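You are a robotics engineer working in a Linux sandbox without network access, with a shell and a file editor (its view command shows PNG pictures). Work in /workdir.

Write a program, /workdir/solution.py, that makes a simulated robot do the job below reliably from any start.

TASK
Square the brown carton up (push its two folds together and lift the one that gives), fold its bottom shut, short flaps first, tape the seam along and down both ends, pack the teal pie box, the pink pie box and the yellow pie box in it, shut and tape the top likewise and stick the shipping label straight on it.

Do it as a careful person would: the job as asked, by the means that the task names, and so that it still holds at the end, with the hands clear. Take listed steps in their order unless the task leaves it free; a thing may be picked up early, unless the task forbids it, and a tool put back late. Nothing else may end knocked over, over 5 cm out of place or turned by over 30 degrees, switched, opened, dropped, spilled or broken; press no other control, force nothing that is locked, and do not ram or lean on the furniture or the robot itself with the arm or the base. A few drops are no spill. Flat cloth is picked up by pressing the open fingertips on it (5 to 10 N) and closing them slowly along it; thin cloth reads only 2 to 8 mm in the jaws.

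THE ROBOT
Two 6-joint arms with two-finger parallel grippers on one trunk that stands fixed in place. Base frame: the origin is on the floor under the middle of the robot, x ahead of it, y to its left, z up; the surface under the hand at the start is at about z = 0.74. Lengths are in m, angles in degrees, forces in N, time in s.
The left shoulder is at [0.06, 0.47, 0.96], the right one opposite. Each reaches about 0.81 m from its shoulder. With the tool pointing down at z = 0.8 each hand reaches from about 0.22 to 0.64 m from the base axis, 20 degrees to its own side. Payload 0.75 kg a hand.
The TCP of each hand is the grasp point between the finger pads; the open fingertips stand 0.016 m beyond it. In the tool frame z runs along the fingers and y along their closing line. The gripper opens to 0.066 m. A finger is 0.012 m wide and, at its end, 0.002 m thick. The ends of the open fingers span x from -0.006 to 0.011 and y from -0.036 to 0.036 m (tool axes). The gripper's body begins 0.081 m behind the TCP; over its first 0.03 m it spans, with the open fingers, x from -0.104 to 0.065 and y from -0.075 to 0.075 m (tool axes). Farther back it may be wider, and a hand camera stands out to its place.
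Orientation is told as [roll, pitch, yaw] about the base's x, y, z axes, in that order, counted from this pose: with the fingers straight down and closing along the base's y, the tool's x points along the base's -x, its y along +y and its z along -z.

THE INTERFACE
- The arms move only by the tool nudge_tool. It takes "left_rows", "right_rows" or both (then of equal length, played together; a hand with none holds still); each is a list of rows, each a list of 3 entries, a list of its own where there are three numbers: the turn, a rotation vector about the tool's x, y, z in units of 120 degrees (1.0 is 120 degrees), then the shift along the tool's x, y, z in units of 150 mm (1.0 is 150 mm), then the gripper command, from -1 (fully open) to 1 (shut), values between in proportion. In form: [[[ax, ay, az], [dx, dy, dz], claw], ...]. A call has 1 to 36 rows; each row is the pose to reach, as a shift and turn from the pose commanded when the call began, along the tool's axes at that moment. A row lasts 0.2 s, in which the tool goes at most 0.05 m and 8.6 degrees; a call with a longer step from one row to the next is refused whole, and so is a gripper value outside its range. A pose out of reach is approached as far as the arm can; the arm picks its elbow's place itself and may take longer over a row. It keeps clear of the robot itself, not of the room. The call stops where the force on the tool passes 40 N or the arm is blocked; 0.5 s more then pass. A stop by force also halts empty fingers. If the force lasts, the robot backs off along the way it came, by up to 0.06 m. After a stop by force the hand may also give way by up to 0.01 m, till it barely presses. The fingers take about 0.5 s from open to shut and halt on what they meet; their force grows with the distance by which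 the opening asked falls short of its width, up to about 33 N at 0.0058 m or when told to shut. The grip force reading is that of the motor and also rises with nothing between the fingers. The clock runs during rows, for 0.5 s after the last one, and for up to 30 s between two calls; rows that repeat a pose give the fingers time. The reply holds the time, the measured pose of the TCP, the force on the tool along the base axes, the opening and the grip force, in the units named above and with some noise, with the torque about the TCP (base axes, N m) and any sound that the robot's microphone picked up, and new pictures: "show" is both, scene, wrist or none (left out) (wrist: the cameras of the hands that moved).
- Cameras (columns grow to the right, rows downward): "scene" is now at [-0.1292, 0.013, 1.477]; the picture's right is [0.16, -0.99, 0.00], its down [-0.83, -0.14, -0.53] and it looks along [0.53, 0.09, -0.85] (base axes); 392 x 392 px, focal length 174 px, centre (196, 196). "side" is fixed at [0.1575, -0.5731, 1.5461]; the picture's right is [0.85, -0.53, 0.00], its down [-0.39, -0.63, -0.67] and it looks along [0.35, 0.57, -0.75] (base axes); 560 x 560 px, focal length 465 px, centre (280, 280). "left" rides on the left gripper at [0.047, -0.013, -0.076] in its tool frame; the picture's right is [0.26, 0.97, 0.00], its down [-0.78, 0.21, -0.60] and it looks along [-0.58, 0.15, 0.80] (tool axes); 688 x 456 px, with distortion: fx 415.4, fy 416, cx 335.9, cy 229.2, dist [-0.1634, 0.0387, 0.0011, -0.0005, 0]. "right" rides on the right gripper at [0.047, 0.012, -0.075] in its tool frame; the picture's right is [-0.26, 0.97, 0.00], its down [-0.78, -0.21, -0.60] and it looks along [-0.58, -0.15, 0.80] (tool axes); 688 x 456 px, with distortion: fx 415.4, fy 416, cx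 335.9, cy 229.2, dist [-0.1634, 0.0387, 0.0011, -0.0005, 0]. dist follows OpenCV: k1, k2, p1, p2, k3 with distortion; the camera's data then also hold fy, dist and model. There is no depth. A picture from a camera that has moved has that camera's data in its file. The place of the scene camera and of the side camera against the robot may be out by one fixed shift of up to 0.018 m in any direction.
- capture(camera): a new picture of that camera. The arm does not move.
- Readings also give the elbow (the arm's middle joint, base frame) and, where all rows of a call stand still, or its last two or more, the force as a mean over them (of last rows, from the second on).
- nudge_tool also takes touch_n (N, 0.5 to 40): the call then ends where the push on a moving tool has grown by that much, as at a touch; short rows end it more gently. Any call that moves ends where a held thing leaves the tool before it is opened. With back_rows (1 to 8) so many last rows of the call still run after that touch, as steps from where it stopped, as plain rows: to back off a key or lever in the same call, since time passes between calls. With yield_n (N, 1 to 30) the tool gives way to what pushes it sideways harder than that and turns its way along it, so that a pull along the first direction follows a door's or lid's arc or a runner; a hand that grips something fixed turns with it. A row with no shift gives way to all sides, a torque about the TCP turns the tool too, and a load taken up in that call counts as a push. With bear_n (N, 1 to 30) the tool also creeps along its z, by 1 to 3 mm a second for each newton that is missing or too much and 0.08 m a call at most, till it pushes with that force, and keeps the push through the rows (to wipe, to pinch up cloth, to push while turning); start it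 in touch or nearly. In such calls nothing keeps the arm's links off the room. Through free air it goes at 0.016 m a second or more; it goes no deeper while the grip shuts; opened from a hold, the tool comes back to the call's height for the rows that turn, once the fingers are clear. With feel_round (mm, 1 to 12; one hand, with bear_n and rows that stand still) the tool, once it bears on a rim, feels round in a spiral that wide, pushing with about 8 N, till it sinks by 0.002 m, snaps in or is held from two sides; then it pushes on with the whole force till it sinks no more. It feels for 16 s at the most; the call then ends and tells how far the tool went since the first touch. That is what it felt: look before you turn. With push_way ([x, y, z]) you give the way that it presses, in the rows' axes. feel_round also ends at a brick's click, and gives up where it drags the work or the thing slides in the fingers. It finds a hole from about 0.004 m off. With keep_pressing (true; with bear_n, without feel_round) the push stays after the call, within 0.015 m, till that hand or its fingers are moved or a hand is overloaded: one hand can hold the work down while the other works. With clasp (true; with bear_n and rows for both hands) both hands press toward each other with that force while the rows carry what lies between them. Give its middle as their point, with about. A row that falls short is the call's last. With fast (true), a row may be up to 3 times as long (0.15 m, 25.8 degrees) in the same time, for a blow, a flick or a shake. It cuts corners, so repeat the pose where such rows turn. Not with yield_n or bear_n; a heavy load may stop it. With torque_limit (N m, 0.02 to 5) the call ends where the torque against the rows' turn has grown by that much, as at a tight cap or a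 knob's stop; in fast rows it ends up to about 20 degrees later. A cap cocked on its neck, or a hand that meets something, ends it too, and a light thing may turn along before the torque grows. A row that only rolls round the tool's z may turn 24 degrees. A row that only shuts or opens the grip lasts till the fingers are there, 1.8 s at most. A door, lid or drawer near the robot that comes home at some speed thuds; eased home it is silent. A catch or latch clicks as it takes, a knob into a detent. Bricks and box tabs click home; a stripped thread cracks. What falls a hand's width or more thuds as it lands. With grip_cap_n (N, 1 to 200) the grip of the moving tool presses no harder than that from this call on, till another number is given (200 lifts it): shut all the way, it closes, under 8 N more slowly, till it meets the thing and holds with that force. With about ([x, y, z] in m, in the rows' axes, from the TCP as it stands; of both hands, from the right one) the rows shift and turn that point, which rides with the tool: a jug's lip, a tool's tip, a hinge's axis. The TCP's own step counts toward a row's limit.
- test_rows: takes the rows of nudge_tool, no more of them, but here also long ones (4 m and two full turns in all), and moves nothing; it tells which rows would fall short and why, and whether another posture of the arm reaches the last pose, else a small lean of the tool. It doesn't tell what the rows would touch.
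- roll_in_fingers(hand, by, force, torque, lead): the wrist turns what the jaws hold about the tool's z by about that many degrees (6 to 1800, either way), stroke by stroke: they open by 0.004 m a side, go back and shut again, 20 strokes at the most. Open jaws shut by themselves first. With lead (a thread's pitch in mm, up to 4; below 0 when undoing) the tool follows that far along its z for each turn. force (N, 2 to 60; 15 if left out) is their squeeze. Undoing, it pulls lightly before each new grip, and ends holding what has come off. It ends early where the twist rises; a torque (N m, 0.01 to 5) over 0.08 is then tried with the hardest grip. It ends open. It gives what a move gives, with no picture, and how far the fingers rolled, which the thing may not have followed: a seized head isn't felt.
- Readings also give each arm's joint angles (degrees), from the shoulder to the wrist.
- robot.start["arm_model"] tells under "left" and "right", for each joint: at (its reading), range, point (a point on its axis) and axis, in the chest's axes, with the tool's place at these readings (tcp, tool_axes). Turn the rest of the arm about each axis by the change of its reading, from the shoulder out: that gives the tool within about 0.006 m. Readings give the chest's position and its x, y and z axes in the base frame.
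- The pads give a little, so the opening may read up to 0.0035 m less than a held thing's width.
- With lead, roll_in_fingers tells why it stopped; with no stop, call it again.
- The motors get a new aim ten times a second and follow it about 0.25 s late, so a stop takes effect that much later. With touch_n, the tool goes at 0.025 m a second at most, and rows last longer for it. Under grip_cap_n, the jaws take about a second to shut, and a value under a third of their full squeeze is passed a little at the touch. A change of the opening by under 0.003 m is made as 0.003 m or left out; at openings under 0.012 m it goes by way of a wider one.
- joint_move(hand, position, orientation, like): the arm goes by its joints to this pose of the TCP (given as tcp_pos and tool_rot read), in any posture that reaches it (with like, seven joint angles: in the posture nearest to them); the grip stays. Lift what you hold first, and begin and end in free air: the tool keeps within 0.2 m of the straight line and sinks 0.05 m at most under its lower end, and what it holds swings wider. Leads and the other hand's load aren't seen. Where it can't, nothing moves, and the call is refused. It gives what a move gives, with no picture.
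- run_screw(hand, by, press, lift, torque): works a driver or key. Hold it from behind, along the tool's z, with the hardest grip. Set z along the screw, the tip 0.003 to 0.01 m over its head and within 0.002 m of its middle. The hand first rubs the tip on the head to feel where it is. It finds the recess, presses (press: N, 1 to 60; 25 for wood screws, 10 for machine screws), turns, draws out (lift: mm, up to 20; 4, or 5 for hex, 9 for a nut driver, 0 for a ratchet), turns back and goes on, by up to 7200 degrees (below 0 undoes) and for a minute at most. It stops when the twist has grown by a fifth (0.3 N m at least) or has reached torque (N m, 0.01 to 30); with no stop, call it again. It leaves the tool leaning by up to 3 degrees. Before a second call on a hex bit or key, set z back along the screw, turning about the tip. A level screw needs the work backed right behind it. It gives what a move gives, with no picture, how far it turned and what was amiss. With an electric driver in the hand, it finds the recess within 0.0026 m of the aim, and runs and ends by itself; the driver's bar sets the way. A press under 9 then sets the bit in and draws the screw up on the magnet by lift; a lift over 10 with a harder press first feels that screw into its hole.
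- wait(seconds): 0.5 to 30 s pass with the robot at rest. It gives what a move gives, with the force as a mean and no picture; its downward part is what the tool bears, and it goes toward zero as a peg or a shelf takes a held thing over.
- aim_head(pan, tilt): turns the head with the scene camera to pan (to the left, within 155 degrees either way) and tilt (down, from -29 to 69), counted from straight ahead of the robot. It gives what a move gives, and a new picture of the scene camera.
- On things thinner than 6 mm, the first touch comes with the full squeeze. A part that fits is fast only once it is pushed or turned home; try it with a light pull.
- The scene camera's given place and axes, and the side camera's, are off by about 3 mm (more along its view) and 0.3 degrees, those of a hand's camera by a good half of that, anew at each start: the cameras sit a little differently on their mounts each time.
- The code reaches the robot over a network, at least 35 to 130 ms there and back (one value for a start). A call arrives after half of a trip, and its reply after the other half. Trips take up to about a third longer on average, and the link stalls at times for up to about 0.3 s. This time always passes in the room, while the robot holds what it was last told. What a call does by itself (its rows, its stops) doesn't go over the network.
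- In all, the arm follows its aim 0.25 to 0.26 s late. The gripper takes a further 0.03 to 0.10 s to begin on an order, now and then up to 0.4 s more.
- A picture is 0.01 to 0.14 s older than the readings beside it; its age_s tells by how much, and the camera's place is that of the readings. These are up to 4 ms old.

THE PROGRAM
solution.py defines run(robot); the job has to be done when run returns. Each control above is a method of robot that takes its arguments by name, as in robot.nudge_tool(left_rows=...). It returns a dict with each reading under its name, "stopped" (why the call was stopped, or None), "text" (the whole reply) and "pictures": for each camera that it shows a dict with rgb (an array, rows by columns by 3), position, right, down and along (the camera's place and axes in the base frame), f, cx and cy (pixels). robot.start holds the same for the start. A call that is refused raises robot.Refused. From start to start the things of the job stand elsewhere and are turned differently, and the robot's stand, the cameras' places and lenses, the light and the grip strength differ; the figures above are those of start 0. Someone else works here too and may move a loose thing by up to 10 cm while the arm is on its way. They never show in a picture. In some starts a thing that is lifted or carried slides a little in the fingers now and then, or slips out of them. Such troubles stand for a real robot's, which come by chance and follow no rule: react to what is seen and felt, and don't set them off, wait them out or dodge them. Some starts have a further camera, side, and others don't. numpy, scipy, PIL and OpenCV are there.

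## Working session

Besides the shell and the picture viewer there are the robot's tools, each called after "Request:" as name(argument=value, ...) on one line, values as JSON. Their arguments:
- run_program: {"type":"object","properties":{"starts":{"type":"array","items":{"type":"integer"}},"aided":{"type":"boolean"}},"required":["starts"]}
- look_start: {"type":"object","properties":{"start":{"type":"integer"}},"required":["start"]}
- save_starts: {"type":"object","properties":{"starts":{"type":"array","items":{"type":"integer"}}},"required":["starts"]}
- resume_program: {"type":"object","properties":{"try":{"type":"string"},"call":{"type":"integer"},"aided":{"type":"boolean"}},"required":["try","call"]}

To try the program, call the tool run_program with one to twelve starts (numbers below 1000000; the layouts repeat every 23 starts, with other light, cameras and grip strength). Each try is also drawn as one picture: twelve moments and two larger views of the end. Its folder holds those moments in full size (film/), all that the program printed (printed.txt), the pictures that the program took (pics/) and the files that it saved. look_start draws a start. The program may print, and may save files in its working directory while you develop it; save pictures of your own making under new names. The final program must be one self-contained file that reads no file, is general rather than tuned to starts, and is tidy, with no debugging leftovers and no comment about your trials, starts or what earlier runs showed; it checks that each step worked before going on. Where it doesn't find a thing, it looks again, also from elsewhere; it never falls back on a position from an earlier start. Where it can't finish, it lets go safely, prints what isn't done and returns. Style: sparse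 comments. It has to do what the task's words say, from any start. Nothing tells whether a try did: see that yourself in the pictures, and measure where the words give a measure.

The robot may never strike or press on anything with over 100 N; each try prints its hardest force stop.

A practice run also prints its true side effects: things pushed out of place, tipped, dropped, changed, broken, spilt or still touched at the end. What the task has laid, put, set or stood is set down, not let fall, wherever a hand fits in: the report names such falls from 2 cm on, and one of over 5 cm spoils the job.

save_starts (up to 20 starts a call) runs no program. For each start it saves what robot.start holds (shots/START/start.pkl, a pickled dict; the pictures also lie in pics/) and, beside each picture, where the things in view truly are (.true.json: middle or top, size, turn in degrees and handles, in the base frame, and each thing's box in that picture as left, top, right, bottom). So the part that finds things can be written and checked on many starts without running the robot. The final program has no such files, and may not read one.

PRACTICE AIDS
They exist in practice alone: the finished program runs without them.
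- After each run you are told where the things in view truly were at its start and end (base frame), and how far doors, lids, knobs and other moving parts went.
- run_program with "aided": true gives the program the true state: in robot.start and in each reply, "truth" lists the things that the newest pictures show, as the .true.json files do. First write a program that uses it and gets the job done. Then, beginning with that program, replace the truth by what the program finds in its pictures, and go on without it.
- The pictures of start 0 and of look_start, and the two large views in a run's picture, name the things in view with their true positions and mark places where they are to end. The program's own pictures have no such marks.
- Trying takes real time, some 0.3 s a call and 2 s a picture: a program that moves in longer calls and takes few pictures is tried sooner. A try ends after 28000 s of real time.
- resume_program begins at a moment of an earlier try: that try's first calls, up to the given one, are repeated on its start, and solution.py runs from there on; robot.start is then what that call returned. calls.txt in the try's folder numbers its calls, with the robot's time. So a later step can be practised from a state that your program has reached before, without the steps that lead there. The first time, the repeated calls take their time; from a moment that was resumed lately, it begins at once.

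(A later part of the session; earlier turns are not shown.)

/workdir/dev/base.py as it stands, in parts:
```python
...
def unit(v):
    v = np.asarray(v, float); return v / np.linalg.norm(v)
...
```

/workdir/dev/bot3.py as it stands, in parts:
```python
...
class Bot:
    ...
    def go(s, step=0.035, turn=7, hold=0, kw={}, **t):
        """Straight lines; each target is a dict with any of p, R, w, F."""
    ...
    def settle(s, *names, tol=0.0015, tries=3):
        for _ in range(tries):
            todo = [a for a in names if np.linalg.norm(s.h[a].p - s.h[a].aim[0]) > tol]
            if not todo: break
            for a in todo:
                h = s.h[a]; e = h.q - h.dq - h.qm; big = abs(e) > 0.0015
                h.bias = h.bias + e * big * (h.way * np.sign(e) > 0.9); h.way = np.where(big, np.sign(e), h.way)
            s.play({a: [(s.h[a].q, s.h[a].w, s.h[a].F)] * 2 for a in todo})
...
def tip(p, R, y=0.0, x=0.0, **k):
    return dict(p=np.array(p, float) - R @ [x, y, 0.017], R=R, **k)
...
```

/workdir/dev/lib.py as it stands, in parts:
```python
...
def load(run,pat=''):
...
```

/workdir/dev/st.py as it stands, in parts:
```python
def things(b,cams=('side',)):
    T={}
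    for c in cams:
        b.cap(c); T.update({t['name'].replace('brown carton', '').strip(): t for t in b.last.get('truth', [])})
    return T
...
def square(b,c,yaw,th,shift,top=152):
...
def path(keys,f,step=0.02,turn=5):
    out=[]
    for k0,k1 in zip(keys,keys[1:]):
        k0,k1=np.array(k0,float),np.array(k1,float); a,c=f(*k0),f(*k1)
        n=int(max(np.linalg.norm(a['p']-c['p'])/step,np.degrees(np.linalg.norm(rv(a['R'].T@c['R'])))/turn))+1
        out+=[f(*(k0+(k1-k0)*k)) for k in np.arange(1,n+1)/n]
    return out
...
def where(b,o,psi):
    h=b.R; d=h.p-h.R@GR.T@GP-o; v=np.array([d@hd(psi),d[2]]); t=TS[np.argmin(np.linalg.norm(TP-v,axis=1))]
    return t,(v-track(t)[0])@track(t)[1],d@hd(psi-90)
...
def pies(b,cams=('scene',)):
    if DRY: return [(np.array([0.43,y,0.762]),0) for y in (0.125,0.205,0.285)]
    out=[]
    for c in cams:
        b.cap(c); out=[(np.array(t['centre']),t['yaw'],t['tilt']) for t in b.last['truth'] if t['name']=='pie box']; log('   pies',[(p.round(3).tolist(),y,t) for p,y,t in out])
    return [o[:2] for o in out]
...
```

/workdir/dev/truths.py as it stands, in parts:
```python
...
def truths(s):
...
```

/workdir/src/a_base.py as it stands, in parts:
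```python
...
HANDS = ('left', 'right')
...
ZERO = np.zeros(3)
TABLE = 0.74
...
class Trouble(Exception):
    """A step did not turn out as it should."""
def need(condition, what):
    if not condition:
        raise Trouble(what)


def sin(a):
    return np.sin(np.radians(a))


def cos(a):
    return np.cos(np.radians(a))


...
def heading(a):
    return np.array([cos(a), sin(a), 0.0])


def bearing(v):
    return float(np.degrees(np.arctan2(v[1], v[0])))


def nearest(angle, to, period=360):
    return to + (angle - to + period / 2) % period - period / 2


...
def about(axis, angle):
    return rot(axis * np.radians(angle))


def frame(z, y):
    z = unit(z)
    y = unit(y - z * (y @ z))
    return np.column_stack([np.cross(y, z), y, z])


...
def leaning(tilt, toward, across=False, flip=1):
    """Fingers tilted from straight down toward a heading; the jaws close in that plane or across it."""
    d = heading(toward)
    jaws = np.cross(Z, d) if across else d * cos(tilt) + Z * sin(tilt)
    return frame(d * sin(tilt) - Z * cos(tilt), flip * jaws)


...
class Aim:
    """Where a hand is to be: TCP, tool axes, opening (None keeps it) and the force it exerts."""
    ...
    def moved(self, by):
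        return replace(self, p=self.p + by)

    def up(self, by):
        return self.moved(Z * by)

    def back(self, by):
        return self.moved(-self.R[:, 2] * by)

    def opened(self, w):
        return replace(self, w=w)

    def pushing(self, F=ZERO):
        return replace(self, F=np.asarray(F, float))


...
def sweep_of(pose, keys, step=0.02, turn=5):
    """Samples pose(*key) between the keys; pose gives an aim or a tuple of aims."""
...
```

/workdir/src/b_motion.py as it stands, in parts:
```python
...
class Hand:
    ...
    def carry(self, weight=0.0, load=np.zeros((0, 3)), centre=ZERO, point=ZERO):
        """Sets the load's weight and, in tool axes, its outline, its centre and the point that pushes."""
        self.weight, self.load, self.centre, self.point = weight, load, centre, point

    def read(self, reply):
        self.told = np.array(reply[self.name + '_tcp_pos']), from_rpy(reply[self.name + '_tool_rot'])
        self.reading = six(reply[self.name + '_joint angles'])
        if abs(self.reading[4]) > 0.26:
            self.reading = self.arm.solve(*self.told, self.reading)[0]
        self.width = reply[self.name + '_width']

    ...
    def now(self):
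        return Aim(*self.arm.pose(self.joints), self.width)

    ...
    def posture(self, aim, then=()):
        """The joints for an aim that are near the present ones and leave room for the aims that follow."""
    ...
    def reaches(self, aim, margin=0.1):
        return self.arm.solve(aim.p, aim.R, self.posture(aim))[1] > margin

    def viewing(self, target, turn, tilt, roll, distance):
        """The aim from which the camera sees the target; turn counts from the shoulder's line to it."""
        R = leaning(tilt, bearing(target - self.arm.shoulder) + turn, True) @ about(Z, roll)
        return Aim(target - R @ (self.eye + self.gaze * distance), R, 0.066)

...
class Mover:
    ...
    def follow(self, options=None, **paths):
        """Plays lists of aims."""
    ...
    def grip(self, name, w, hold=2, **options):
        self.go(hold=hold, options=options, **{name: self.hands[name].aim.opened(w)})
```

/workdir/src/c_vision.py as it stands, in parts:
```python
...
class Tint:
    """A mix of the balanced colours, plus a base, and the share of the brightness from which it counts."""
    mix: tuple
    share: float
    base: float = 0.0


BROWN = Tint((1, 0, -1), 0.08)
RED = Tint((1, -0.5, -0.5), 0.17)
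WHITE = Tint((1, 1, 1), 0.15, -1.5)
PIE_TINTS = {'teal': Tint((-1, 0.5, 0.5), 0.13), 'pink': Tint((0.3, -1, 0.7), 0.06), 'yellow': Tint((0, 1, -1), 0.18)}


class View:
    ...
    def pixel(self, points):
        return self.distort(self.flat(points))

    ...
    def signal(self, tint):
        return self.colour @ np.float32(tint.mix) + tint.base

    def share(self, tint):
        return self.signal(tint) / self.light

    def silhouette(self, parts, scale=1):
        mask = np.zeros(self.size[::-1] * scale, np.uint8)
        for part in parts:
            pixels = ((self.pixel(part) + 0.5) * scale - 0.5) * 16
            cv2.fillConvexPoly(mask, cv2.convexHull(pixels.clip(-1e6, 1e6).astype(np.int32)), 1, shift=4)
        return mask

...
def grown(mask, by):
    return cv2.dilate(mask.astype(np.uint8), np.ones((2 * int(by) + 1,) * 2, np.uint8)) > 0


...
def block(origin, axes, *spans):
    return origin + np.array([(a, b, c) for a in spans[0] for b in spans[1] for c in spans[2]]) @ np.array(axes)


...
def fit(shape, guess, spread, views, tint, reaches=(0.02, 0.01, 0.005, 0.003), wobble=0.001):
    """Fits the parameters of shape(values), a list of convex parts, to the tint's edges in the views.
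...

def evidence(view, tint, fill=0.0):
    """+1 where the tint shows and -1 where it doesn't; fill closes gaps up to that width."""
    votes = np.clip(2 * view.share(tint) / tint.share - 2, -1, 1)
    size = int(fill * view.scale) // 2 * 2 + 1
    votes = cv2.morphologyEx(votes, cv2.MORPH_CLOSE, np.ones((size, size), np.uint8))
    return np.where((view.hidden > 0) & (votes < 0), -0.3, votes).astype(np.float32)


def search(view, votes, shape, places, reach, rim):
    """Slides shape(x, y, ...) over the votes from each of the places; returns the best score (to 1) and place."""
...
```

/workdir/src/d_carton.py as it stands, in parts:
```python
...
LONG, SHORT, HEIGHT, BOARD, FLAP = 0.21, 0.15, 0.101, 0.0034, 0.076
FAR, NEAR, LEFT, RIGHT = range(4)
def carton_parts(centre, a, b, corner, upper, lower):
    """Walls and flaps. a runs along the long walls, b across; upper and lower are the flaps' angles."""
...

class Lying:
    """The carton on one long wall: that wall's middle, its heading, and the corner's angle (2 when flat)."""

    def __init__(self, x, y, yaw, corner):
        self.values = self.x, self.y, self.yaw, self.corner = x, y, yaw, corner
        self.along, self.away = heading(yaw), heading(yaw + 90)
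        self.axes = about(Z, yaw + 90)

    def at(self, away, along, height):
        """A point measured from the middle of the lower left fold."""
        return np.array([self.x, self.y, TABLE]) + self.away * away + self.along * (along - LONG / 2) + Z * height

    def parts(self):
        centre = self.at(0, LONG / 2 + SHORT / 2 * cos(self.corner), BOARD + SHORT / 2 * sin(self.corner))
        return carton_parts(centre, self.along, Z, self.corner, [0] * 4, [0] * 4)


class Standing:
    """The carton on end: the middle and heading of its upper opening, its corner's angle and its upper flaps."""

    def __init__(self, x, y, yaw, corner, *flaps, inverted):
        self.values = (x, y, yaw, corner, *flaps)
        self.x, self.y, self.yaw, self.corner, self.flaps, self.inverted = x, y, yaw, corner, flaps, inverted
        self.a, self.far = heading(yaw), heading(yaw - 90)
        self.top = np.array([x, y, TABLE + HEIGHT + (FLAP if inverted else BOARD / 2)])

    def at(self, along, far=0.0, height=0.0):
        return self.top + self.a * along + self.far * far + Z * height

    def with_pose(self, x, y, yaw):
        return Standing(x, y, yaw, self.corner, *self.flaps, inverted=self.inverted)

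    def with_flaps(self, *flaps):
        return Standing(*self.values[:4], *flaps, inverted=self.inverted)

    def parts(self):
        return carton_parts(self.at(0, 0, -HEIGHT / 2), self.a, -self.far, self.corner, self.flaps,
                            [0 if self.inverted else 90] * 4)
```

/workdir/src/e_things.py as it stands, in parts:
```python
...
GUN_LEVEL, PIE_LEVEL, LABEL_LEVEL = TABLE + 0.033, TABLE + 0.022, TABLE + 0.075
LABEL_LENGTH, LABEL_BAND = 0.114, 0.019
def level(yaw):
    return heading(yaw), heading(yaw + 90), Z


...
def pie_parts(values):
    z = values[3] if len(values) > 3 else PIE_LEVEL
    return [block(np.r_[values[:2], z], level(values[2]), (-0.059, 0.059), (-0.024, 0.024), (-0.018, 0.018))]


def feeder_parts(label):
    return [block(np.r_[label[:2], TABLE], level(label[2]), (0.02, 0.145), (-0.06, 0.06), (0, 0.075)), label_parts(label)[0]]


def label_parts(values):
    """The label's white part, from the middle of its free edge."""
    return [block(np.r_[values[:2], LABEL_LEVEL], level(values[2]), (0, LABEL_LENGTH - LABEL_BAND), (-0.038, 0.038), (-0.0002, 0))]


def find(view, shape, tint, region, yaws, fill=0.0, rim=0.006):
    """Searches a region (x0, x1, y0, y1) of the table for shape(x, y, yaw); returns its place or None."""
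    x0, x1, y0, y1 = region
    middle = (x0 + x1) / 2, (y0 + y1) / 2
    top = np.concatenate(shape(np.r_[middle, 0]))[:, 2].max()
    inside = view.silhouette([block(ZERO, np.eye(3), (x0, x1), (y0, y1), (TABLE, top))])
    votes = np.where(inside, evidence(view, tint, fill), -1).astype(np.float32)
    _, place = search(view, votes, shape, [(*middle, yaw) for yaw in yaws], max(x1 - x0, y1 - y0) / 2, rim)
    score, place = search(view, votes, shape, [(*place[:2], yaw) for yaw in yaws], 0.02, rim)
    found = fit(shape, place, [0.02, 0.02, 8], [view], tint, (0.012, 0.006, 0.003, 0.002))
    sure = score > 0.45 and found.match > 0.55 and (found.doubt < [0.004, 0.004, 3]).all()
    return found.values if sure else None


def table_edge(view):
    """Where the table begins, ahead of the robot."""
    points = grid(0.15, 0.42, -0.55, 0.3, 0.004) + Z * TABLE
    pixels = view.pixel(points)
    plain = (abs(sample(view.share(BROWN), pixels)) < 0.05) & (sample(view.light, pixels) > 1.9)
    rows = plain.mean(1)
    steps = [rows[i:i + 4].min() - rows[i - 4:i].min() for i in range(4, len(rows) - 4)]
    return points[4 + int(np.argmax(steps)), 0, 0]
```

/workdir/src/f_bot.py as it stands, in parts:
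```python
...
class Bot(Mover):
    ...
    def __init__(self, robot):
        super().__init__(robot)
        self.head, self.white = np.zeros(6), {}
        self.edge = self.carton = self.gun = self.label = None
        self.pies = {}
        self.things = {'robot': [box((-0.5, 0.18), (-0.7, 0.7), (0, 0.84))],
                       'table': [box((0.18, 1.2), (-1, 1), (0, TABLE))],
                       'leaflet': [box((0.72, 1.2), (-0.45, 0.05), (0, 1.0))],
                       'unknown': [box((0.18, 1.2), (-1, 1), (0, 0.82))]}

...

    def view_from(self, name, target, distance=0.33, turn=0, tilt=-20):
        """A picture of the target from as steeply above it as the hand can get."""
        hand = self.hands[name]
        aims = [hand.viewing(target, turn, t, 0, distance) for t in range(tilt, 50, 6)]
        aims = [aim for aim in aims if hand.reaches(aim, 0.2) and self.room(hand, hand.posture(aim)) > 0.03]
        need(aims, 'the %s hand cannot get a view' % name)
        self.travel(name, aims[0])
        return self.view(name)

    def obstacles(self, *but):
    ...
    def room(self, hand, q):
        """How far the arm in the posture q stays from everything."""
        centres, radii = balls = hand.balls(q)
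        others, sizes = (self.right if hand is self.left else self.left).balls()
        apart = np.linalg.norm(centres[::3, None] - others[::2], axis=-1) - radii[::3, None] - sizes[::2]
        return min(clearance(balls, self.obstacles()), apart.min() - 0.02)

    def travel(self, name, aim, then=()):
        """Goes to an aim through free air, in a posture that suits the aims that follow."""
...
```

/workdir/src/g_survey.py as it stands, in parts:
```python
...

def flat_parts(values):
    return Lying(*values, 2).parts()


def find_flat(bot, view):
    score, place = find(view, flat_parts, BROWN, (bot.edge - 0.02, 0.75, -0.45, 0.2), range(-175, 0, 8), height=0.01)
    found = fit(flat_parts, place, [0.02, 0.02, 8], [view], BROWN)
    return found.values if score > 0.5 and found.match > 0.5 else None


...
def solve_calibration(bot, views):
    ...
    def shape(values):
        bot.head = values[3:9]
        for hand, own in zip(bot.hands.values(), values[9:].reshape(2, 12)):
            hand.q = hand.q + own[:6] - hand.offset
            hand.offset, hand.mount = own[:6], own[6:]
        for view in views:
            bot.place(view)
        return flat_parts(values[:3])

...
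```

```bash
cd /workdir && cat /tmp/t12.py; python3 - <<'E'
import sys,pickle,numpy as np; sys.path.insert(0,'dev'); from truths import truths
L=pickle.load(open('dev/layouts.pkl','rb'))
print([k for k in truths(0) if 'carton' not in k])
for s in range(23):
    T=truths(s); P=sorted(T['pie box'],key=lambda t:t['centre'][1]); c=T['brown carton'][0]; l=T['shipping label'][0]; g=L[s]['gun']
    print(s,'e%.0f'%(L[s]['edge']*1e3),'C',np.round(np.array(c['centre'][:2])*1e3).astype(int),int(c['yaw']),'P',[tuple(np.round(np.array(p['centre'][:2])*1e3).astype(int).tolist()) for p in P],int(P[0]['yaw']),'teal',int(L[s]['pies']['teal'][1]*1e3),'L',np.round(np.array(l['centre'][:2])*1e3).astype(int),int(l['yaw']+90),'G',np.round(g*[1e3,1e3,1]).astype(int))
E
```

```text
exec(open('/workdir/dev/lib.py').read())
_s=search; _f=fit; SC=[0,0]
def search(*a): r=_s(*a); SC[0]=r[0]; return r
def fit(*a): r=_f(*a); SC[1]=r; return r
I=[]
def rep(): return '%.2f %.2f'%(SC[0],SC[1].match)
for s in (0,2,9,17):
    V=load('066_start%d'%s,'things'); T=truths(s); t0=time.time(); v=V[2]; P=[]; msg=str(s)
    for c,ti in PIE_TINTS.items():
        find(v,pie_parts,ti,(.25,0.65,0,0.42),range(0,180,15),0.04); pl=SC[1].values; e=min(T['pie box'],key=lambda t:norm(pl[:2]-t['centre'][:2])); msg+=' | %s %s %s %.0f'%(c[0],rep(),((pl[:2]-e['centre'][:2])*1e3).round(),nearest(pl[2]-e['yaw'],0,180)); I.append(draw(v,pie_parts(pl),ti,crop=(np.r_[pl[:2],.76],(250,220))))
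    e=T['shipping label'][0]; ed=np.array(e['centre'])-heading(e['yaw']+90)*0.057
    for v in V[2:4]:
        find(v,label_parts,WHITE,(.48,0.78,-.05,0.33),range(-45,46,10),0.012,0.012); pl=SC[1].values; msg+=' | L %s %s %.0f'%(rep(),((pl[:2]-ed[:2])*1e3).round(),nearest(pl[2]-e['yaw']-90,0)); I.append(draw(v,label_parts(pl),WHITE,crop=(np.r_[pl[:2],.815]+heading(pl[2])*.05,(250,220))))
    v=V[4]; find(v,lying_gun,RED,(.28,.8,-.75,-.33),range(-45,46,10)); pl=SC[1].values; e=v.truth['red tape gun'][0]; g=np.array(e['centre'])+about(Z,e['yaw'])@[.1425,-.05,0]; msg+=' | G %s %s %.0f'%(rep(),((pl[:2]-g[:2])*1e3).round(),pl[2]-e['yaw']); I.append(draw(v,lying_gun(pl),RED,k=.7,crop=(np.array(e['centre']),(250,220))))
    print(msg.replace('  ',' '),'%.1fs'%(time.time()-t0))
sheet(I,6)
['pie box', 'shipping label', 'order tray', 'label feeder']
0 e274 C [454 -76] -101 P [(452, 135), (441, 214), (431, 294)] 7 teal 135 L [629 208] -29 G [ 681 -486   24]
1 e274 C [ 462 -149] -88 P [(403, 121), (425, 198), (447, 275)] -16 teal 121 L [663 133] -33 G [ 695 -522   11]
2 e322 C [ 515 -115] -90 P [(532, 221), (452, 223), (372, 225)] 88 teal 221 L [670 110] 0 G [ 688 -566    1]
3 e274 C [476 -87] -95 P [(410, 128), (426, 206), (443, 284)] -12 teal 128 L [652 129] 19 G [ 684 -566   -8]
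4 e226 C [461 -75] -87 P [(441, 106), (447, 185), (454, 265)] 175 teal 106 L [625  59] 18 G [ 577 -607  -19]
5 e274 C [ 471 -101] -105 P [(438, 197), (436, 277), (435, 357)] 1 teal 197 L [654 136] 11 G [ 660 -560  -11]
6 e322 C [ 451 -120] -81 P [(538, 211), (459, 218), (379, 225)] -95 teal 225 L [663 181] -12 G [ 672 -585   -8]
7 e278 C [441 -59] -82 P [(406, 134), (412, 213), (418, 293)] -4 teal 134 L [645 194] 20 G [ 609 -601  -19]
8 e222 C [363 -83] -91 P [(367, 152), (395, 227), (424, 301)] -21 teal 152 L [597 147] -9 G [ 614 -565  -12]
9 e274 C [ 429 -100] -103 P [(448, 114), (451, 194), (453, 274)] -2 teal 274 L [670 162] -29 G [ 657 -563  -12]
10 e226 C [ 374 -115] -76 P [(364, 150), (400, 222), (435, 294)] -26 teal 150 L [609 120] -12 G [ 646 -583    3]
11 e278 C [ 403 -126] -64 P [(389, 121), (414, 197), (440, 273)] -18 teal 121 L [611 119] -2 G [ 614 -615    2]
12 e278 C [ 476 -132] -100 P [(380, 147), (459, 151), (539, 156)] 93 teal 156 L [651 117] 17 G [ 644 -621  -15]
13 e326 C [451 -72] -96 P [(461, 123), (465, 203), (469, 283)] -3 teal 123 L [660 127] 1 G [ 694 -483   12]
14 e226 C [420 -90] -118 P [(330, 186), (408, 204), (486, 222)] 103 teal 222 L [625 117] 22 G [ 618 -524   15]
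15 e222 C [ 394 -130] -44 P [(295, 209), (375, 213), (454, 217)] 93 teal 217 L [557 175] 0 G [ 574 -626    0]
16 e230 C [ 477 -130] -89 P [(471, 158), (392, 172), (314, 187)] -101 teal 187 L [607 113] -18 G [ 567 -624  -16]
17 e274 C [454 -95] -94 P [(512, 239), (432, 248), (353, 257)] 83 teal 239 L [615  63] -1 G [ 605 -607  -20]
18 e278 C [473 -77] -68 P [(437, 122), (418, 199), (399, 277)] 14 teal 122 L [661 119] 5 G [ 626 -655  -23]
19 e274 C [ 498 -134] -120 P [(447, 99), (451, 179), (456, 259)] -3 teal 99 L [658 121] 13 G [ 650 -558    7]
20 e278 C [488 -84] -112 P [(430, 125), (430, 205), (430, 285)] 0 teal 125 L [620 160] 0 G [ 643 -522    1]
21 e274 C [465 -65] -90 P [(430, 125), (430, 205), (430, 285)] 0 teal 125 L [620 160] 0 G [ 644 -525    1]
22 e278 C [465 -65] -90 P [(430, 125), (430, 205), (430, 285)] 0 teal 125 L [620 160] 0 G [ 646 -525    0]
```

```bash
cd /workdir && python3 - <<'E'
import re
def sub(f,a,b):
    s=open(f).read(); assert a in s,(f,a); open(f,'w').write(s.replace(a,b,1))
sub('src/c_vision.py','''    """A mix of the balanced colours, plus a base, and the share of the brightness from which it counts."""
    mix: tuple
    share: float
    base: float = 0.0
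''','''    """A mix of the balanced colours, the share of the brightness from which it counts, and the widest print on it."""
    mix: tuple
    share: float
    fill: float = 0.0
    base: float = 0.0
''')
sub('src/c_vision.py','''WHITE = Tint((1, 1, 1), 0.15, -1.5)
PIE_TINTS = {'teal': Tint((-1, 0.5, 0.5), 0.13), 'pink': Tint((0.3, -1, 0.7), 0.06), 'yellow': Tint((0, 1, -1), 0.18)}
''','''WHITE = Tint((1, 1, 1), 0.15, 0.012, -1.5)
PIE_TINTS = {'teal': Tint((-1, 0.5, 0.5), 0.13, 0.04), 'pink': Tint((0.3, -1, 0.7), 0.06, 0.04),
             'yellow': Tint((0, 1, -1), 0.18, 0.04)}
''')
sub('src/c_vision.py','''        return self.colour @ np.float32(tint.mix) + tint.base
''','''        size = int(tint.fill * self.scale) // 2 * 2 + 1
        mixed = self.colour @ np.float32(tint.mix) + tint.base
        return cv2.morphologyEx(mixed, cv2.MORPH_CLOSE, np.ones((size, size), np.uint8))
''')
sub('src/c_vision.py','''def evidence(view, tint, fill=0.0):
    """+1 where the tint shows and -1 where it doesn't; fill closes gaps up to that width."""
    votes = np.clip(2 * view.share(tint) / tint.share - 2, -1, 1)
    size = int(fill * view.scale) // 2 * 2 + 1
    votes = cv2.morphologyEx(votes, cv2.MORPH_CLOSE, np.ones((size, size), np.uint8))
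    return np.where((view.hidden > 0) & (votes < 0), -0.3, votes).astype(np.float32)
''','''def evidence(view, tint):
    """+1 where the tint shows and -1 where it doesn't."""
    votes = np.clip(2 * view.share(tint) / tint.share - 2, -1, 1)
    return np.where((view.hidden > 0) & (votes < 0), -0.3, votes).astype(np.float32)


def misfit(view, parts, tint):
    """The area where the tint and the parts' silhouette disagree, as a share of the silhouette."""
    inside, tinted = view.silhouette(parts) > 0, view.share(tint) > tint.share
    slack = 0.004 * view.scale
    missing = ~grown(~inside, slack) & ~tinted & (view.hidden == 0)
    extra = grown(inside, 0.025 * view.scale) & ~grown(inside, slack) & tinted
    return (missing.sum() + extra.sum()) / (inside.sum() + 1)
''')
s=open('src/d_carton.py').read(); i=s.index('class Lying')
open('src/d_carton.py','w').write(s[:i]+'''class Lying:
    """The carton on one long wall: that wall's middle, its heading, and the corner's angle (2 when flat)."""

    def __init__(self, x, y, yaw, corner):
        self.values = self.x, self.y, self.yaw, self.corner = x, y, yaw, corner
        self.along, self.away = heading(yaw), heading(yaw + 90)
        self.axes = about(Z, yaw + 90)
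        self.centre = self.at(0, LONG / 2 + SHORT / 2 * cos(corner), BOARD + SHORT / 2 * sin(corner))
        self.spread = 0.02, 0.02, 6, 0.1 if corner < 3 else 12

    def at(self, away, along, height):
        """A point measured from the middle of the lower left fold."""
        return np.array([self.x, self.y, TABLE]) + self.away * away + self.along * (along - LONG / 2) + Z * height

    def like(self, *values):
        return Lying(*values, *self.values[len(values):])

    def variants(self):
        return [Lying(*self.values[:3], corner) for corner in (2, 20, 45, 75)]

    def parts(self):
        return carton_parts(self.centre, self.along, Z, self.corner, [0] * 4, [0] * 4)


class Standing:
    """The carton on end: the middle and heading of its upper opening, its corner's angle and its upper flaps."""
    spread = 0.02, 0.02, 6, 6, 10, 10, 10, 10

    def __init__(self, x, y, yaw, corner, *flaps, inverted):
        self.values = (x, y, yaw, corner, *flaps)
        self.x, self.y, self.yaw, self.corner, self.flaps, self.inverted = x, y, yaw, corner, flaps, inverted
        self.a, self.far = heading(yaw), heading(yaw - 90)
        self.top = np.array([x, y, TABLE + HEIGHT + (FLAP if inverted else BOARD / 2)])
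        self.centre = self.at(0, 0, -HEIGHT / 2)

    def at(self, along, far=0.0, height=0.0):
        return self.top + self.a * along + self.far * far + Z * height

    def like(self, *values):
        return Standing(*values, *self.values[len(values):], inverted=self.inverted)

    def with_flaps(self, far=None, near=None, left=None, right=None):
        flaps = [old if new is None else new for old, new in zip(self.flaps, (far, near, left, right))]
        return self.like(*self.values[:4], *flaps)

    def facing(self, yaw):
        """The same carton, described with the heading that is nearest to yaw."""
        same = abs(nearest(self.yaw, yaw) - yaw) <= 90
        flaps = self.flaps if same else [self.flaps[i] for i in (NEAR, FAR, RIGHT, LEFT)]
        return self.like(self.x, self.y, nearest(self.yaw, yaw, 180), self.corner, *flaps)

    def variants(self):
        return [self.with_flaps(*flaps) for flaps in
                ((0, 0, 0, 0), (0, 0, 60, 60), (40, 0, 85, 85), (48, 48, 88, 88), (90, 90, 90, 90))]

    def parts(self):
        return carton_parts(self.centre, self.a, -self.far, self.corner, self.flaps, [0 if self.inverted else 90] * 4)


def flap_axes(out, angle):
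    """The way from a flap's hinge to its edge, and its outer normal; out is the wall's."""
    return Z * cos(angle) - out * sin(angle), out * cos(angle) + Z * sin(angle)


''')
s=open('src/e_things.py').read(); i=s.index('def feeder_parts'); j=s.index('def table_edge')
open('src/e_things.py','w').write(s[:i]+'''def label_parts(values):
    """The label's white part, from the middle of its free edge."""
    z = values[3] if len(values) > 3 else LABEL_LEVEL
    return [block(np.r_[values[:2], z], level(values[2]), (0, LABEL_LENGTH - LABEL_BAND), (-0.038, 0.038), (-0.0002, 0))]


def gun_blocks(values):
    spans = [((-0.16, -0.05), (0.005, 0.115), (0, 0.06)), ((-0.165, 0.012), (-0.015, 0.05), (0, 0.06)),
             ((-0.295, -0.165), (0.022, 0.044), (0, 0.047))]
    return [block(np.r_[values[:2], TABLE], level(values[2]), *span) for span in spans]


def feeder_blocks(label):
    return [block(np.r_[label[:2], TABLE], level(label[2]), *span) for span in
            (((0.02, 0.145), (-0.06, 0.06), (0, 0.075)), ((0, 0.02), (-0.038, 0.038), (0.07, 0.075)))]


@dataclass(frozen=True)
class Kind:
    """What a thing looks like: shape(x, y, yaw), its tint, its possible yaws and how much room is round it."""
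    name: str
    shape: object
    tint: Tint
    yaws: range
    rim: float = 0.006


FLAT = Kind('flat carton', lambda values: Lying(*values, 2).parts(), BROWN, range(-175, 0, 8))
GUN = Kind('tape gun', lying_gun, RED, range(-60, 61, 10))
LABEL = Kind('label', label_parts, WHITE, range(-50, 51, 10), 0.012)
PIES = {name: Kind(name + ' pie box', pie_parts, tint, range(0, 180, 15)) for name, tint in PIE_TINTS.items()}


def find(view, kind, middle, reach, ignore=()):
    """Searches the table within reach of a point, but not the parts to be ignored; returns (x, y, yaw) or None."""
    top = np.concatenate(kind.shape(ZERO))[:, 2].max()
    region = block(np.r_[middle[:2], 0], np.eye(3), (-reach, reach), (-reach, reach), (TABLE, top))
    inside = view.silhouette([region]) > view.silhouette([part for part in ignore if view.depth(part).min() > 0.02])
    votes = np.where(inside, evidence(view, kind.tint), -1).astype(np.float32)
    place = middle
    for limit in (reach, 0.02):
        score, place = search(view, votes, kind.shape, [(*place[:2], yaw) for yaw in kind.yaws], limit, kind.rim)
    found = fit(kind.shape, place, [0.02, 0.02, 8], [view], kind.tint, (0.012, 0.006, 0.003, 0.002))
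    shown = view.inside(view.pixel(np.concatenate(kind.shape(found.values)))).mean()
    sure = score > 0.35 and found.match > 0.4 and shown > 0.7 and (found.doubt < [0.004, 0.004, 3]).all()
    return found.values if sure else None


'''+s[j:])
sub('src/f_bot.py','''    def view_from(self, name, target, distance=0.33, turn=0, tilt=-20):
        """A picture of the target from as steeply above it as the hand can get."""
        hand = self.hands[name]
        aims = [hand.viewing(target, turn, t, 0, distance) for t in range(tilt, 50, 6)]
        aims = [aim for aim in aims if hand.reaches(aim, 0.2) and self.room(hand, hand.posture(aim)) > 0.03]
        need(aims, 'the %s hand cannot get a view' % name)
        self.travel(name, aims[0])
        return self.view(name)
''','''    def face(self, name, target, distance, turn=0, tilt=-20):
        """Points a hand's camera at the target, from as steeply above it as the hand can get."""
        hand = self.hands[name]
        for aim in (hand.viewing(target, turn, t, 0, distance) for t in range(tilt, 60, 6)):
            if hand.reaches(aim, 0.2) and self.room(hand, hand.posture(aim)) > 0.03:
                return self.travel(name, aim)
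        raise Trouble('the %s hand cannot get a view' % name)

    def touch(self, depth=0.004, **aims):
        """Presses along each aim's force, and returns for each hand the step from its aim to the surface."""
        ways = {name: unit(aim.F) for name, aim in aims.items()}
        self.go(step=0.006, hold=1, **{name: aim.moved(ways[name] * depth) for name, aim in aims.items()})
        return [way * (way @ (self.hands[name].now.p - aims[name].p)) for name, way in ways.items()]

    def withdraw(self, by=0.07, **shifts):
        """Takes the force off the hands, then moves each by its shift and lifts it."""
        self.go(**{name: self.hands[name].aim.pushing() for name in shifts})
        self.go(**{name: self.hands[name].aim.moved(shift) for name, shift in shifts.items()})
        self.go(**{name: self.hands[name].aim.up(by) for name in shifts})
''')
sub('src/f_bot.py',"        self.edge = self.carton = self.gun = self.label = None\n        self.pies = {}\n","        self.edge = self.carton = self.gun = self.label = None\n        self.pies, self.packed = {}, []\n")
sub('src/g_survey.py','''def flat_parts(values):
    return Lying(*values, 2).parts()


def find_flat(bot, view):
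    score, place = find(view, flat_parts, BROWN, (bot.edge - 0.02, 0.75, -0.45, 0.2), range(-175, 0, 8), height=0.01)
    found = fit(flat_parts, place, [0.02, 0.02, 8], [view], BROWN)
    return found.values if score > 0.5 and found.match > 0.5 else None
''','''def find_flat(view):
    return find(view, FLAT, (0.5, -0.15), 0.33)
''')
s=open('src/g_survey.py').read().replace('find_flat(bot, ','find_flat(').replace('flat_parts(values[:3])','FLAT.shape(values[:3])')
s+='''def seek(bot, name, kind, spots, distance, tilt=-20, reach=0.26):
    """Looks for a thing with a hand's camera, at one spot after the other."""
    for spot in spots:
        bot.face(name, np.r_[spot[:2], TABLE + 0.03], distance, tilt=tilt)
        place = find(bot.view(name), kind, spot, reach, bot.carton.parts())
        if place is not None:
            return place
    raise Trouble('the %s was not found' % kind.name)


def find_gun(bot):
    bot.gun = seek(bot, 'right', GUN, [(0.5, -0.53), (0.5, -0.62), (0.55, -0.42), (0.4, -0.5)], 0.38)
    bot.things['gun'] = gun_blocks(bot.gun)


def find_label(bot):
    bot.label = seek(bot, 'left', LABEL, [(0.66, 0.13), (0.62, 0.24), (0.62, 0.02)], 0.42, 20, 0.2)
    bot.things['feeder'] = feeder_blocks(bot.label)


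def note_pie(bot, colour, place):
    bot.pies[colour], bot.things[colour] = place, pie_parts(place)


def find_pies(bot):
    """Finds the pie boxes that are still to be packed."""
    wanted = [colour for colour in PIES if colour not in bot.packed]
    for spot in ((0.44, 0.2), (0.42, 0.29), (0.42, 0.08), (0.52, 0.2), (0.34, 0.2), (0.45, -0.1)):
        bot.face('left', np.r_[spot, PIE_LEVEL], 0.42)
        view = bot.view('left')
        for colour in list(wanted):
            place = find(view, PIES[colour], spot, 0.24, bot.carton.parts())
            if place is not None:
                note_pie(bot, colour, place)
                wanted.remove(colour)
        if not wanted:
            return
    raise Trouble('the %s pie box was not found' % wanted[0])


def find_things(bot):
    find_gun(bot)
    find_pies(bot)
    find_label(bot)
    bot.things.pop('unknown', None)


# ---------------------------------------------------------------- looking at the carton

def refit(views, guess):
    """The carton that the views show near the guess, and a score up to 1."""
    found = fit(lambda values: guess.like(*values).parts(), guess.values, guess.spread, views, BROWN, wobble=0.003)
    carton = guess.like(*found.values)
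    parts = carton.parts()
    whole = [view for view in views if view.depth(np.concatenate(parts)).min() > 0.02]
    return found.match - 2 * np.mean([misfit(view, parts, BROWN) for view in whole]), carton


def look(bot, *names, also=()):
    """Measures the carton with the scene camera and those of the named hands, which move off it for that."""
    for name in names:
        bot.face(name, bot.carton.centre, 0.42, -21 if name == 'left' else 32, 5)
    views = [bot.view(name) for name in ('scene', *names)]
    results = [refit(views, bot.carton)]
    if results[0][0] < 0.65:
        votes = evidence(views[0], BROWN)
        for guess in [bot.carton, *bot.carton.variants(), *also]:
            places = [(guess.x, guess.y, guess.yaw + by) for by in range(-45, 46, 9)]
            place = search(views[0], votes, lambda values: guess.like(*values).parts(), places, 0.15, 0.008)[1]
            results.append(refit(views, guess.like(*place)))
    score, carton = max(results, key=lambda result: result[0])
    need(score > 0.3, 'the carton was not recognised')
    bot.carton = carton
    return views


def still_there(bot):
    need(misfit(bot.view('scene'), bot.carton.parts(), BROWN) < 0.15, 'the carton has been moved')


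'''
open('src/g_survey.py','w').write(s)
E
cat > src/h_square.py <<'E'
# ---------------------------------------------------------------- squaring up

def drag_flat(bot):
    """Slides the flat carton to where both hands can work on it."""
    goal = np.array([max(0.464, bot.edge + 0.152), -0.075, -90])
    for _ in range(4):
        start = np.array(bot.carton.values[:3])
        if abs((start - goal) / [0.008, 0.012, 4]).max() < 1:
            return
        spots = {'left': (0.03, 45), 'right': (0.27, 15)}

        def fingers(*place):
            flat = Lying(*place, 2)
            return tuple(tip(flat.at(0, along, 0.009),
                             leaning(lean, bearing(flat.at(0, along, 0) - bot.hands[name].arm.shoulder), True), 0, -2.5 * Z)
                         for name, (along, lean) in spots.items())

        end = goal
        if not bot.left.reaches(fingers(*start)[0], 0.03):
            spots, end = {'right': (0.18, 25)}, np.r_[goal[:2], start[2]]
        for name, aim in zip(spots, fingers(*start)):
            bot.travel(name, aim.pushing().up(0.05).back(0.02))
        still_there(bot)
        bot.go(**{name: aim.pushing().up(0.015) for name, aim in zip(spots, fingers(*start))})
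        offsets = bot.touch(**dict(zip(spots, fingers(*start))))
        paths = zip(*sweep_of(fingers, [start, end], 0.008))
        bot.follow(**{name: [aim.moved(offset) for aim in path] for name, offset, path in zip(spots, offsets, paths)})
        bot.settle(*spots, within=0.003)
        bot.withdraw(0.05, **{name: 0.015 * Z for name in spots})
        look(bot, *HANDS)
    raise Trouble('the flat carton could not be slid into place')


def lift_fold(bot):
    """Holds the lower layer by the strip that sticks out from under the upper one, and lifts the right fold."""
    flat = bot.carton

    def holder(away, height, F=ZERO):
        return tip(flat.at(away, 0.125, height + 0.0015), flat.axes @ leaning(48, -3, flip=-1), 0, F)

    def lifter(along, height, F=ZERO):
        return tip(flat.at(-0.065, along, height + 0.0015), flat.axes @ leaning(45, 90), 0.06, F, y=-0.03)

    def arc(angle):
        radius = np.interp(angle, (0, 30), (0.136, 0.13))
        return lifter(LONG + radius * cos(angle) + BOARD * sin(angle), radius * sin(angle) + BOARD * (1 - cos(angle)))

    def holding():
        return 0.0015 < bot.left.tip[2] - TABLE - 0.0015 - left[2] < 0.0062

    bot.travel('left', holder(-0.125, 0.09))
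    bot.travel('right', lifter(0.38, 0.08))
    still_there(bot)
    bot.go(left=holder(-0.138, 0.02), right=lifter(0.38, 0.02))
    left, right = bot.touch(left=holder(-0.138, 0, -3 * Z), right=lifter(0.38, 0, -3 * Z))
    bot.go(step=0.005, hold=1, left=holder(-0.136, 0.0062).moved(left), right=lifter(0.38, 0, -1.5 * Z).moved(right))
    for away in (-0.13, -0.124, -0.118):
        bot.settle('left', within=0.001, tries=2)
        bot.go(step=0.002, hold=1, left=holder(away, 0.0062).moved(left))
    bot.go(step=0.002, hold=1, left=holder(-0.118, 0.003, flat.away - 8 * Z).moved(left))
    need(holding(), 'the fingers missed the lower layer')
    bot.go(step=0.004, hold=1, right=lifter(0.345, 0, -1.5 * Z).moved(right))
    for angles in ((1, 15), (15, 40), (40, 105, 40)):
        bot.follow(right=[aim.moved(right) for aim in sweep_of(arc, [(angle,) for angle in angles], 0.012)])
        need(holding(), 'the lower layer slipped away')
    bot.carton = flat.like(*flat.values[:3], 47)
    bot.withdraw(left=0.008 * Z - 0.005 * flat.away, right=0.05 * flat.along)
    look(bot, *HANDS)
    need(bot.carton.corner > 30, 'the carton did not open')


def left_fold(carton, corner, along=0.0, lean=50):
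    """The open fingers low on the left wall."""
    spot = carton.at(0, 0.014 * cos(corner) / sin(corner) - 0.004 + along, 0.017)
    return tip(spot, carton.axes @ leaning(lean, -90, True), 0.06, x=-0.004)


def right_fold(carton, corner, down=0.0, push=0.0):
    """The open fingers astride the upper right fold."""
    w = np.interp(corner, (30, 90), (0.036, 0.06))
    depth = (w / 2 * cos(corner / 2) - BOARD) / sin(corner / 2)
    R = carton.axes @ leaning(90 - corner / 2, 90)
    fold = carton.at(0, LONG + SHORT * cos(corner), BOARD + SHORT * sin(corner))
    return tip(fold + R[:, 2] * depth, R, w, push * R[:, 2] - down * Z)


def push_folds(bot):
    """Pushes the two folds together, then bends the creases on until the carton stays square."""
    carton = bot.carton
    shift = max(0, carton.at(0, 0, 0)[1] + 0.05)
    start = left_fold(carton, carton.corner, -0.016, 25 if shift > 0.03 else 50)
    bot.travel('left', start.up(0.09))
    still_there(bot)
    bot.go(step=0.02, left=start)
    bot.go(step=0.012, turn=3, hold=1, left=left_fold(carton, carton.corner, shift))
    bot.carton = carton.like(*(carton.centre + 0 * X)[:0], *(np.array(carton.values[:2]) + carton.along[:2] * shift))
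    look(bot, 'right')
    carton = bot.carton
    start = right_fold(carton, carton.corner)
    bot.travel('right', start.back(0.05).up(0.02).opened(0.06))
    bot.go(right=start.back(0.035).opened(0.06))
    bot.go(step=0.01, right=start.opened(0.06), left=left_fold(carton, carton.corner))
    corners = np.linspace(min(carton.corner, 85), 92, 12)
    bot.follow(left=[left_fold(carton, corner) for corner in corners],
               right=[right_fold(carton, corner, push=1.5) for corner in corners])
    bot.go(right=right_fold(carton, 92, 4))
    bot.withdraw(0.03, left=0.03 * Z - 0.04 * carton.along)
    bot.go(left=bot.left.aim.moved(0.1 * Z - 0.12 * carton.along - 0.08 * carton.away))
    bot.follow(right=[right_fold(carton, corner, np.interp(corner, (92, 130), (4, 1.5))) for corner in np.linspace(92, 142, 12)]
               + [right_fold(carton, corner, np.interp(corner, (92, 130), (0, 1))) for corner in np.linspace(142, 88, 12)])
    bot.carton = carton.like(*carton.values[:3], 81)
    bot.withdraw(0.03, right=0.04 * Z + 0.04 * carton.along)
    look(bot, *HANDS)
    need(bot.carton.corner > 70, 'the carton did not stay square')


def square_up(bot):
    if bot.carton.corner < 30:
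        drag_flat(bot)
        lift_fold(bot)
    if bot.carton.corner < 70:
        push_folds(bot)


def pinch(bot, name, aim, then=(), back=0.06, up=0.03, check=True):
    """Takes hold of a flap."""
    ready = aim.pushing().opened(0.04)
    bot.travel(name, ready.back(back).up(up), [aim, *then])
    if check:
        still_there(bot)
    bot.go(**{name: ready.back(0.04)})
    bot.go(step=0.015, **{name: ready})
    bot.settle(name)
    bot.grip(name, 0, 3, grip_cap_n=200)
    need(0.001 < bot.hands[name].width < 0.006, 'the fingers missed the flap')


def let_go(bot, name, back=0.06):
    hand = bot.hands[name]
    bot.go(hold=1, **{name: hand.aim.pushing().opened(0.025)})
    bot.go(**{name: hand.aim.back(back)})


def turn_over(bot):
    """Takes the carton by a bottom flap and stands it on its top flaps."""
    if isinstance(bot.carton, Standing):
        return
    lying = bot.carton
    standing = Standing(max(0.405, bot.edge + 0.095), -0.125, 90, lying.corner, 0, 0, 0, 0, inverted=True)

    def held(x, y, z, yaw, turn):
        a = heading(yaw)
        inward = about(a, turn) @ heading(yaw - 90)
        return Aim(np.array([x, y, z]) - inward * 0.056, frame(inward * cos(16) + a * sin(16), np.cross(a, inward)), 0)

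    start = lying.centre - lying.away * HEIGHT / 2 + Z * (SHORT * sin(lying.corner) + BOARD) / 2
    end, yaw = standing.at(0, (SHORT + BOARD) / 2), lying.yaw + 180
    keys = [(*start, yaw, 0), (*start + 0.02 * Z, yaw, 0)]
    for turn in range(15, 91, 15):
        x, y, _ = start + (end - start) * (turn / 90) ** 2
        keys.append((x, y, TABLE + 0.017 + 0.156 * cos(turn) + 0.177 * sin(turn), yaw + (90 - yaw) * turn / 90, turn))
    path, landing = sweep_of(held, keys), sweep_of(held, [keys[-1], (*end + 0.01 * Z, 90, 92), (*end, 90, 90)], 0.005)
    pinch(bot, 'right', held(*keys[0]), path, 0.05, 0.07)
    bot.right.carry(0.8)
    try:
        bot.follow(right=path)
        bot.carton = standing
        bot.follow(right=landing)
    finally:
        bot.right.carry()
    let_go(bot, 'right')
    look(bot, *HANDS, also=[lying])
    need(isinstance(bot.carton, Standing), 'the carton did not stand up')


E
sed -i 's/    bot.carton = carton.like(\*(carton.centre + 0 \* X)\[:0\], \*(np.array(carton.values\[:2\]) + carton.along\[:2\] \* shift))/    bot.carton = carton.like(*carton.at(0, LONG \/ 2 + shift, 0)[:2])/' src/h_square.py; grep -n "LONG / 2 + shift" src/h_square.py; sed -n '/^def lean/,/^$/p;/^def axes/,/^$/p;/^def tip/,/^$/p' dev/base.py dev/bot3.py dev/geo.py dev/kin.py | head -30
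```

```text
96:    bot.carton = carton.like(*carton.at(0, LONG / 2 + shift, 0)[:2])
def axes(z, y):
    z = unit(z); y = np.asarray(y, float); y = unit(y - z * (y @ z))
    return np.column_stack([np.cross(y, z), y, z])
H = ('left', 'right')
def cam_pose(h, at, dirn, dist, up):
    c = np.array([0.047, -0.013 if h == 'left' else 0.012, -0.076]); sg = 1 if h == 'left' else -1
    al = unit([-0.58, 0.15 * sg, 0.80]); ri = unit([0.26 * sg, 0.97, 0]); ri = unit(ri - al * (ri @ al)); dn = np.cross(al, ri)
    a = unit(dirn); d = -np.array(up, float); d = unit(d - a * (d @ a)); r = np.cross(d, a)
    R = np.column_stack([r, d, a]) @ np.column_stack([ri, dn, al]).T
    return np.array(at) - a * dist - R @ c, R
DRY = globals().get('DRY', False)
LOG = open('log.txt', 'w')
def log(*a):
    print(*a, file=LOG, flush=True)
DQ = {'left': [-0.39, -0.03, -0.22, -0.22, 1.79, 1.26], 'right': [0.57, 0.32, -0.4, -1.32, 0.01, -2.37]}
CM = {'left': [-2.7, 1.4, 0.3], 'right': [-1.8, -0.2, 0]}
STIFF = np.array([50, 143, 166, 30, 37, 20.0])
DEAD = np.radians([0.16, 0.33, 0.27, 0.13, 0.14, 0.12])
Z = np.array([0, 0, 1.0])
O3 = np.zeros(3)
def op(w): return float(np.clip(1 - 2 * w / 0.066, -1, 1))
class Hand:
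    at = O3
    firm = False
    def __init__(s, name, start):
        s.name = name; s.arm = Arm(start['arm_model'][name])
        s.dq = np.radians(DQ[name]); s.mount = np.array(CM[name]) / 1000
        s.note(start); s.q = s.qm + s.dq; s.cmd = s.raw
        s.way = np.zeros(6); s.bias = np.zeros(6); s.w = 0.066; s.F = O3; s.load = 0.0; s.load_at = O3
    def note(s, r):
```

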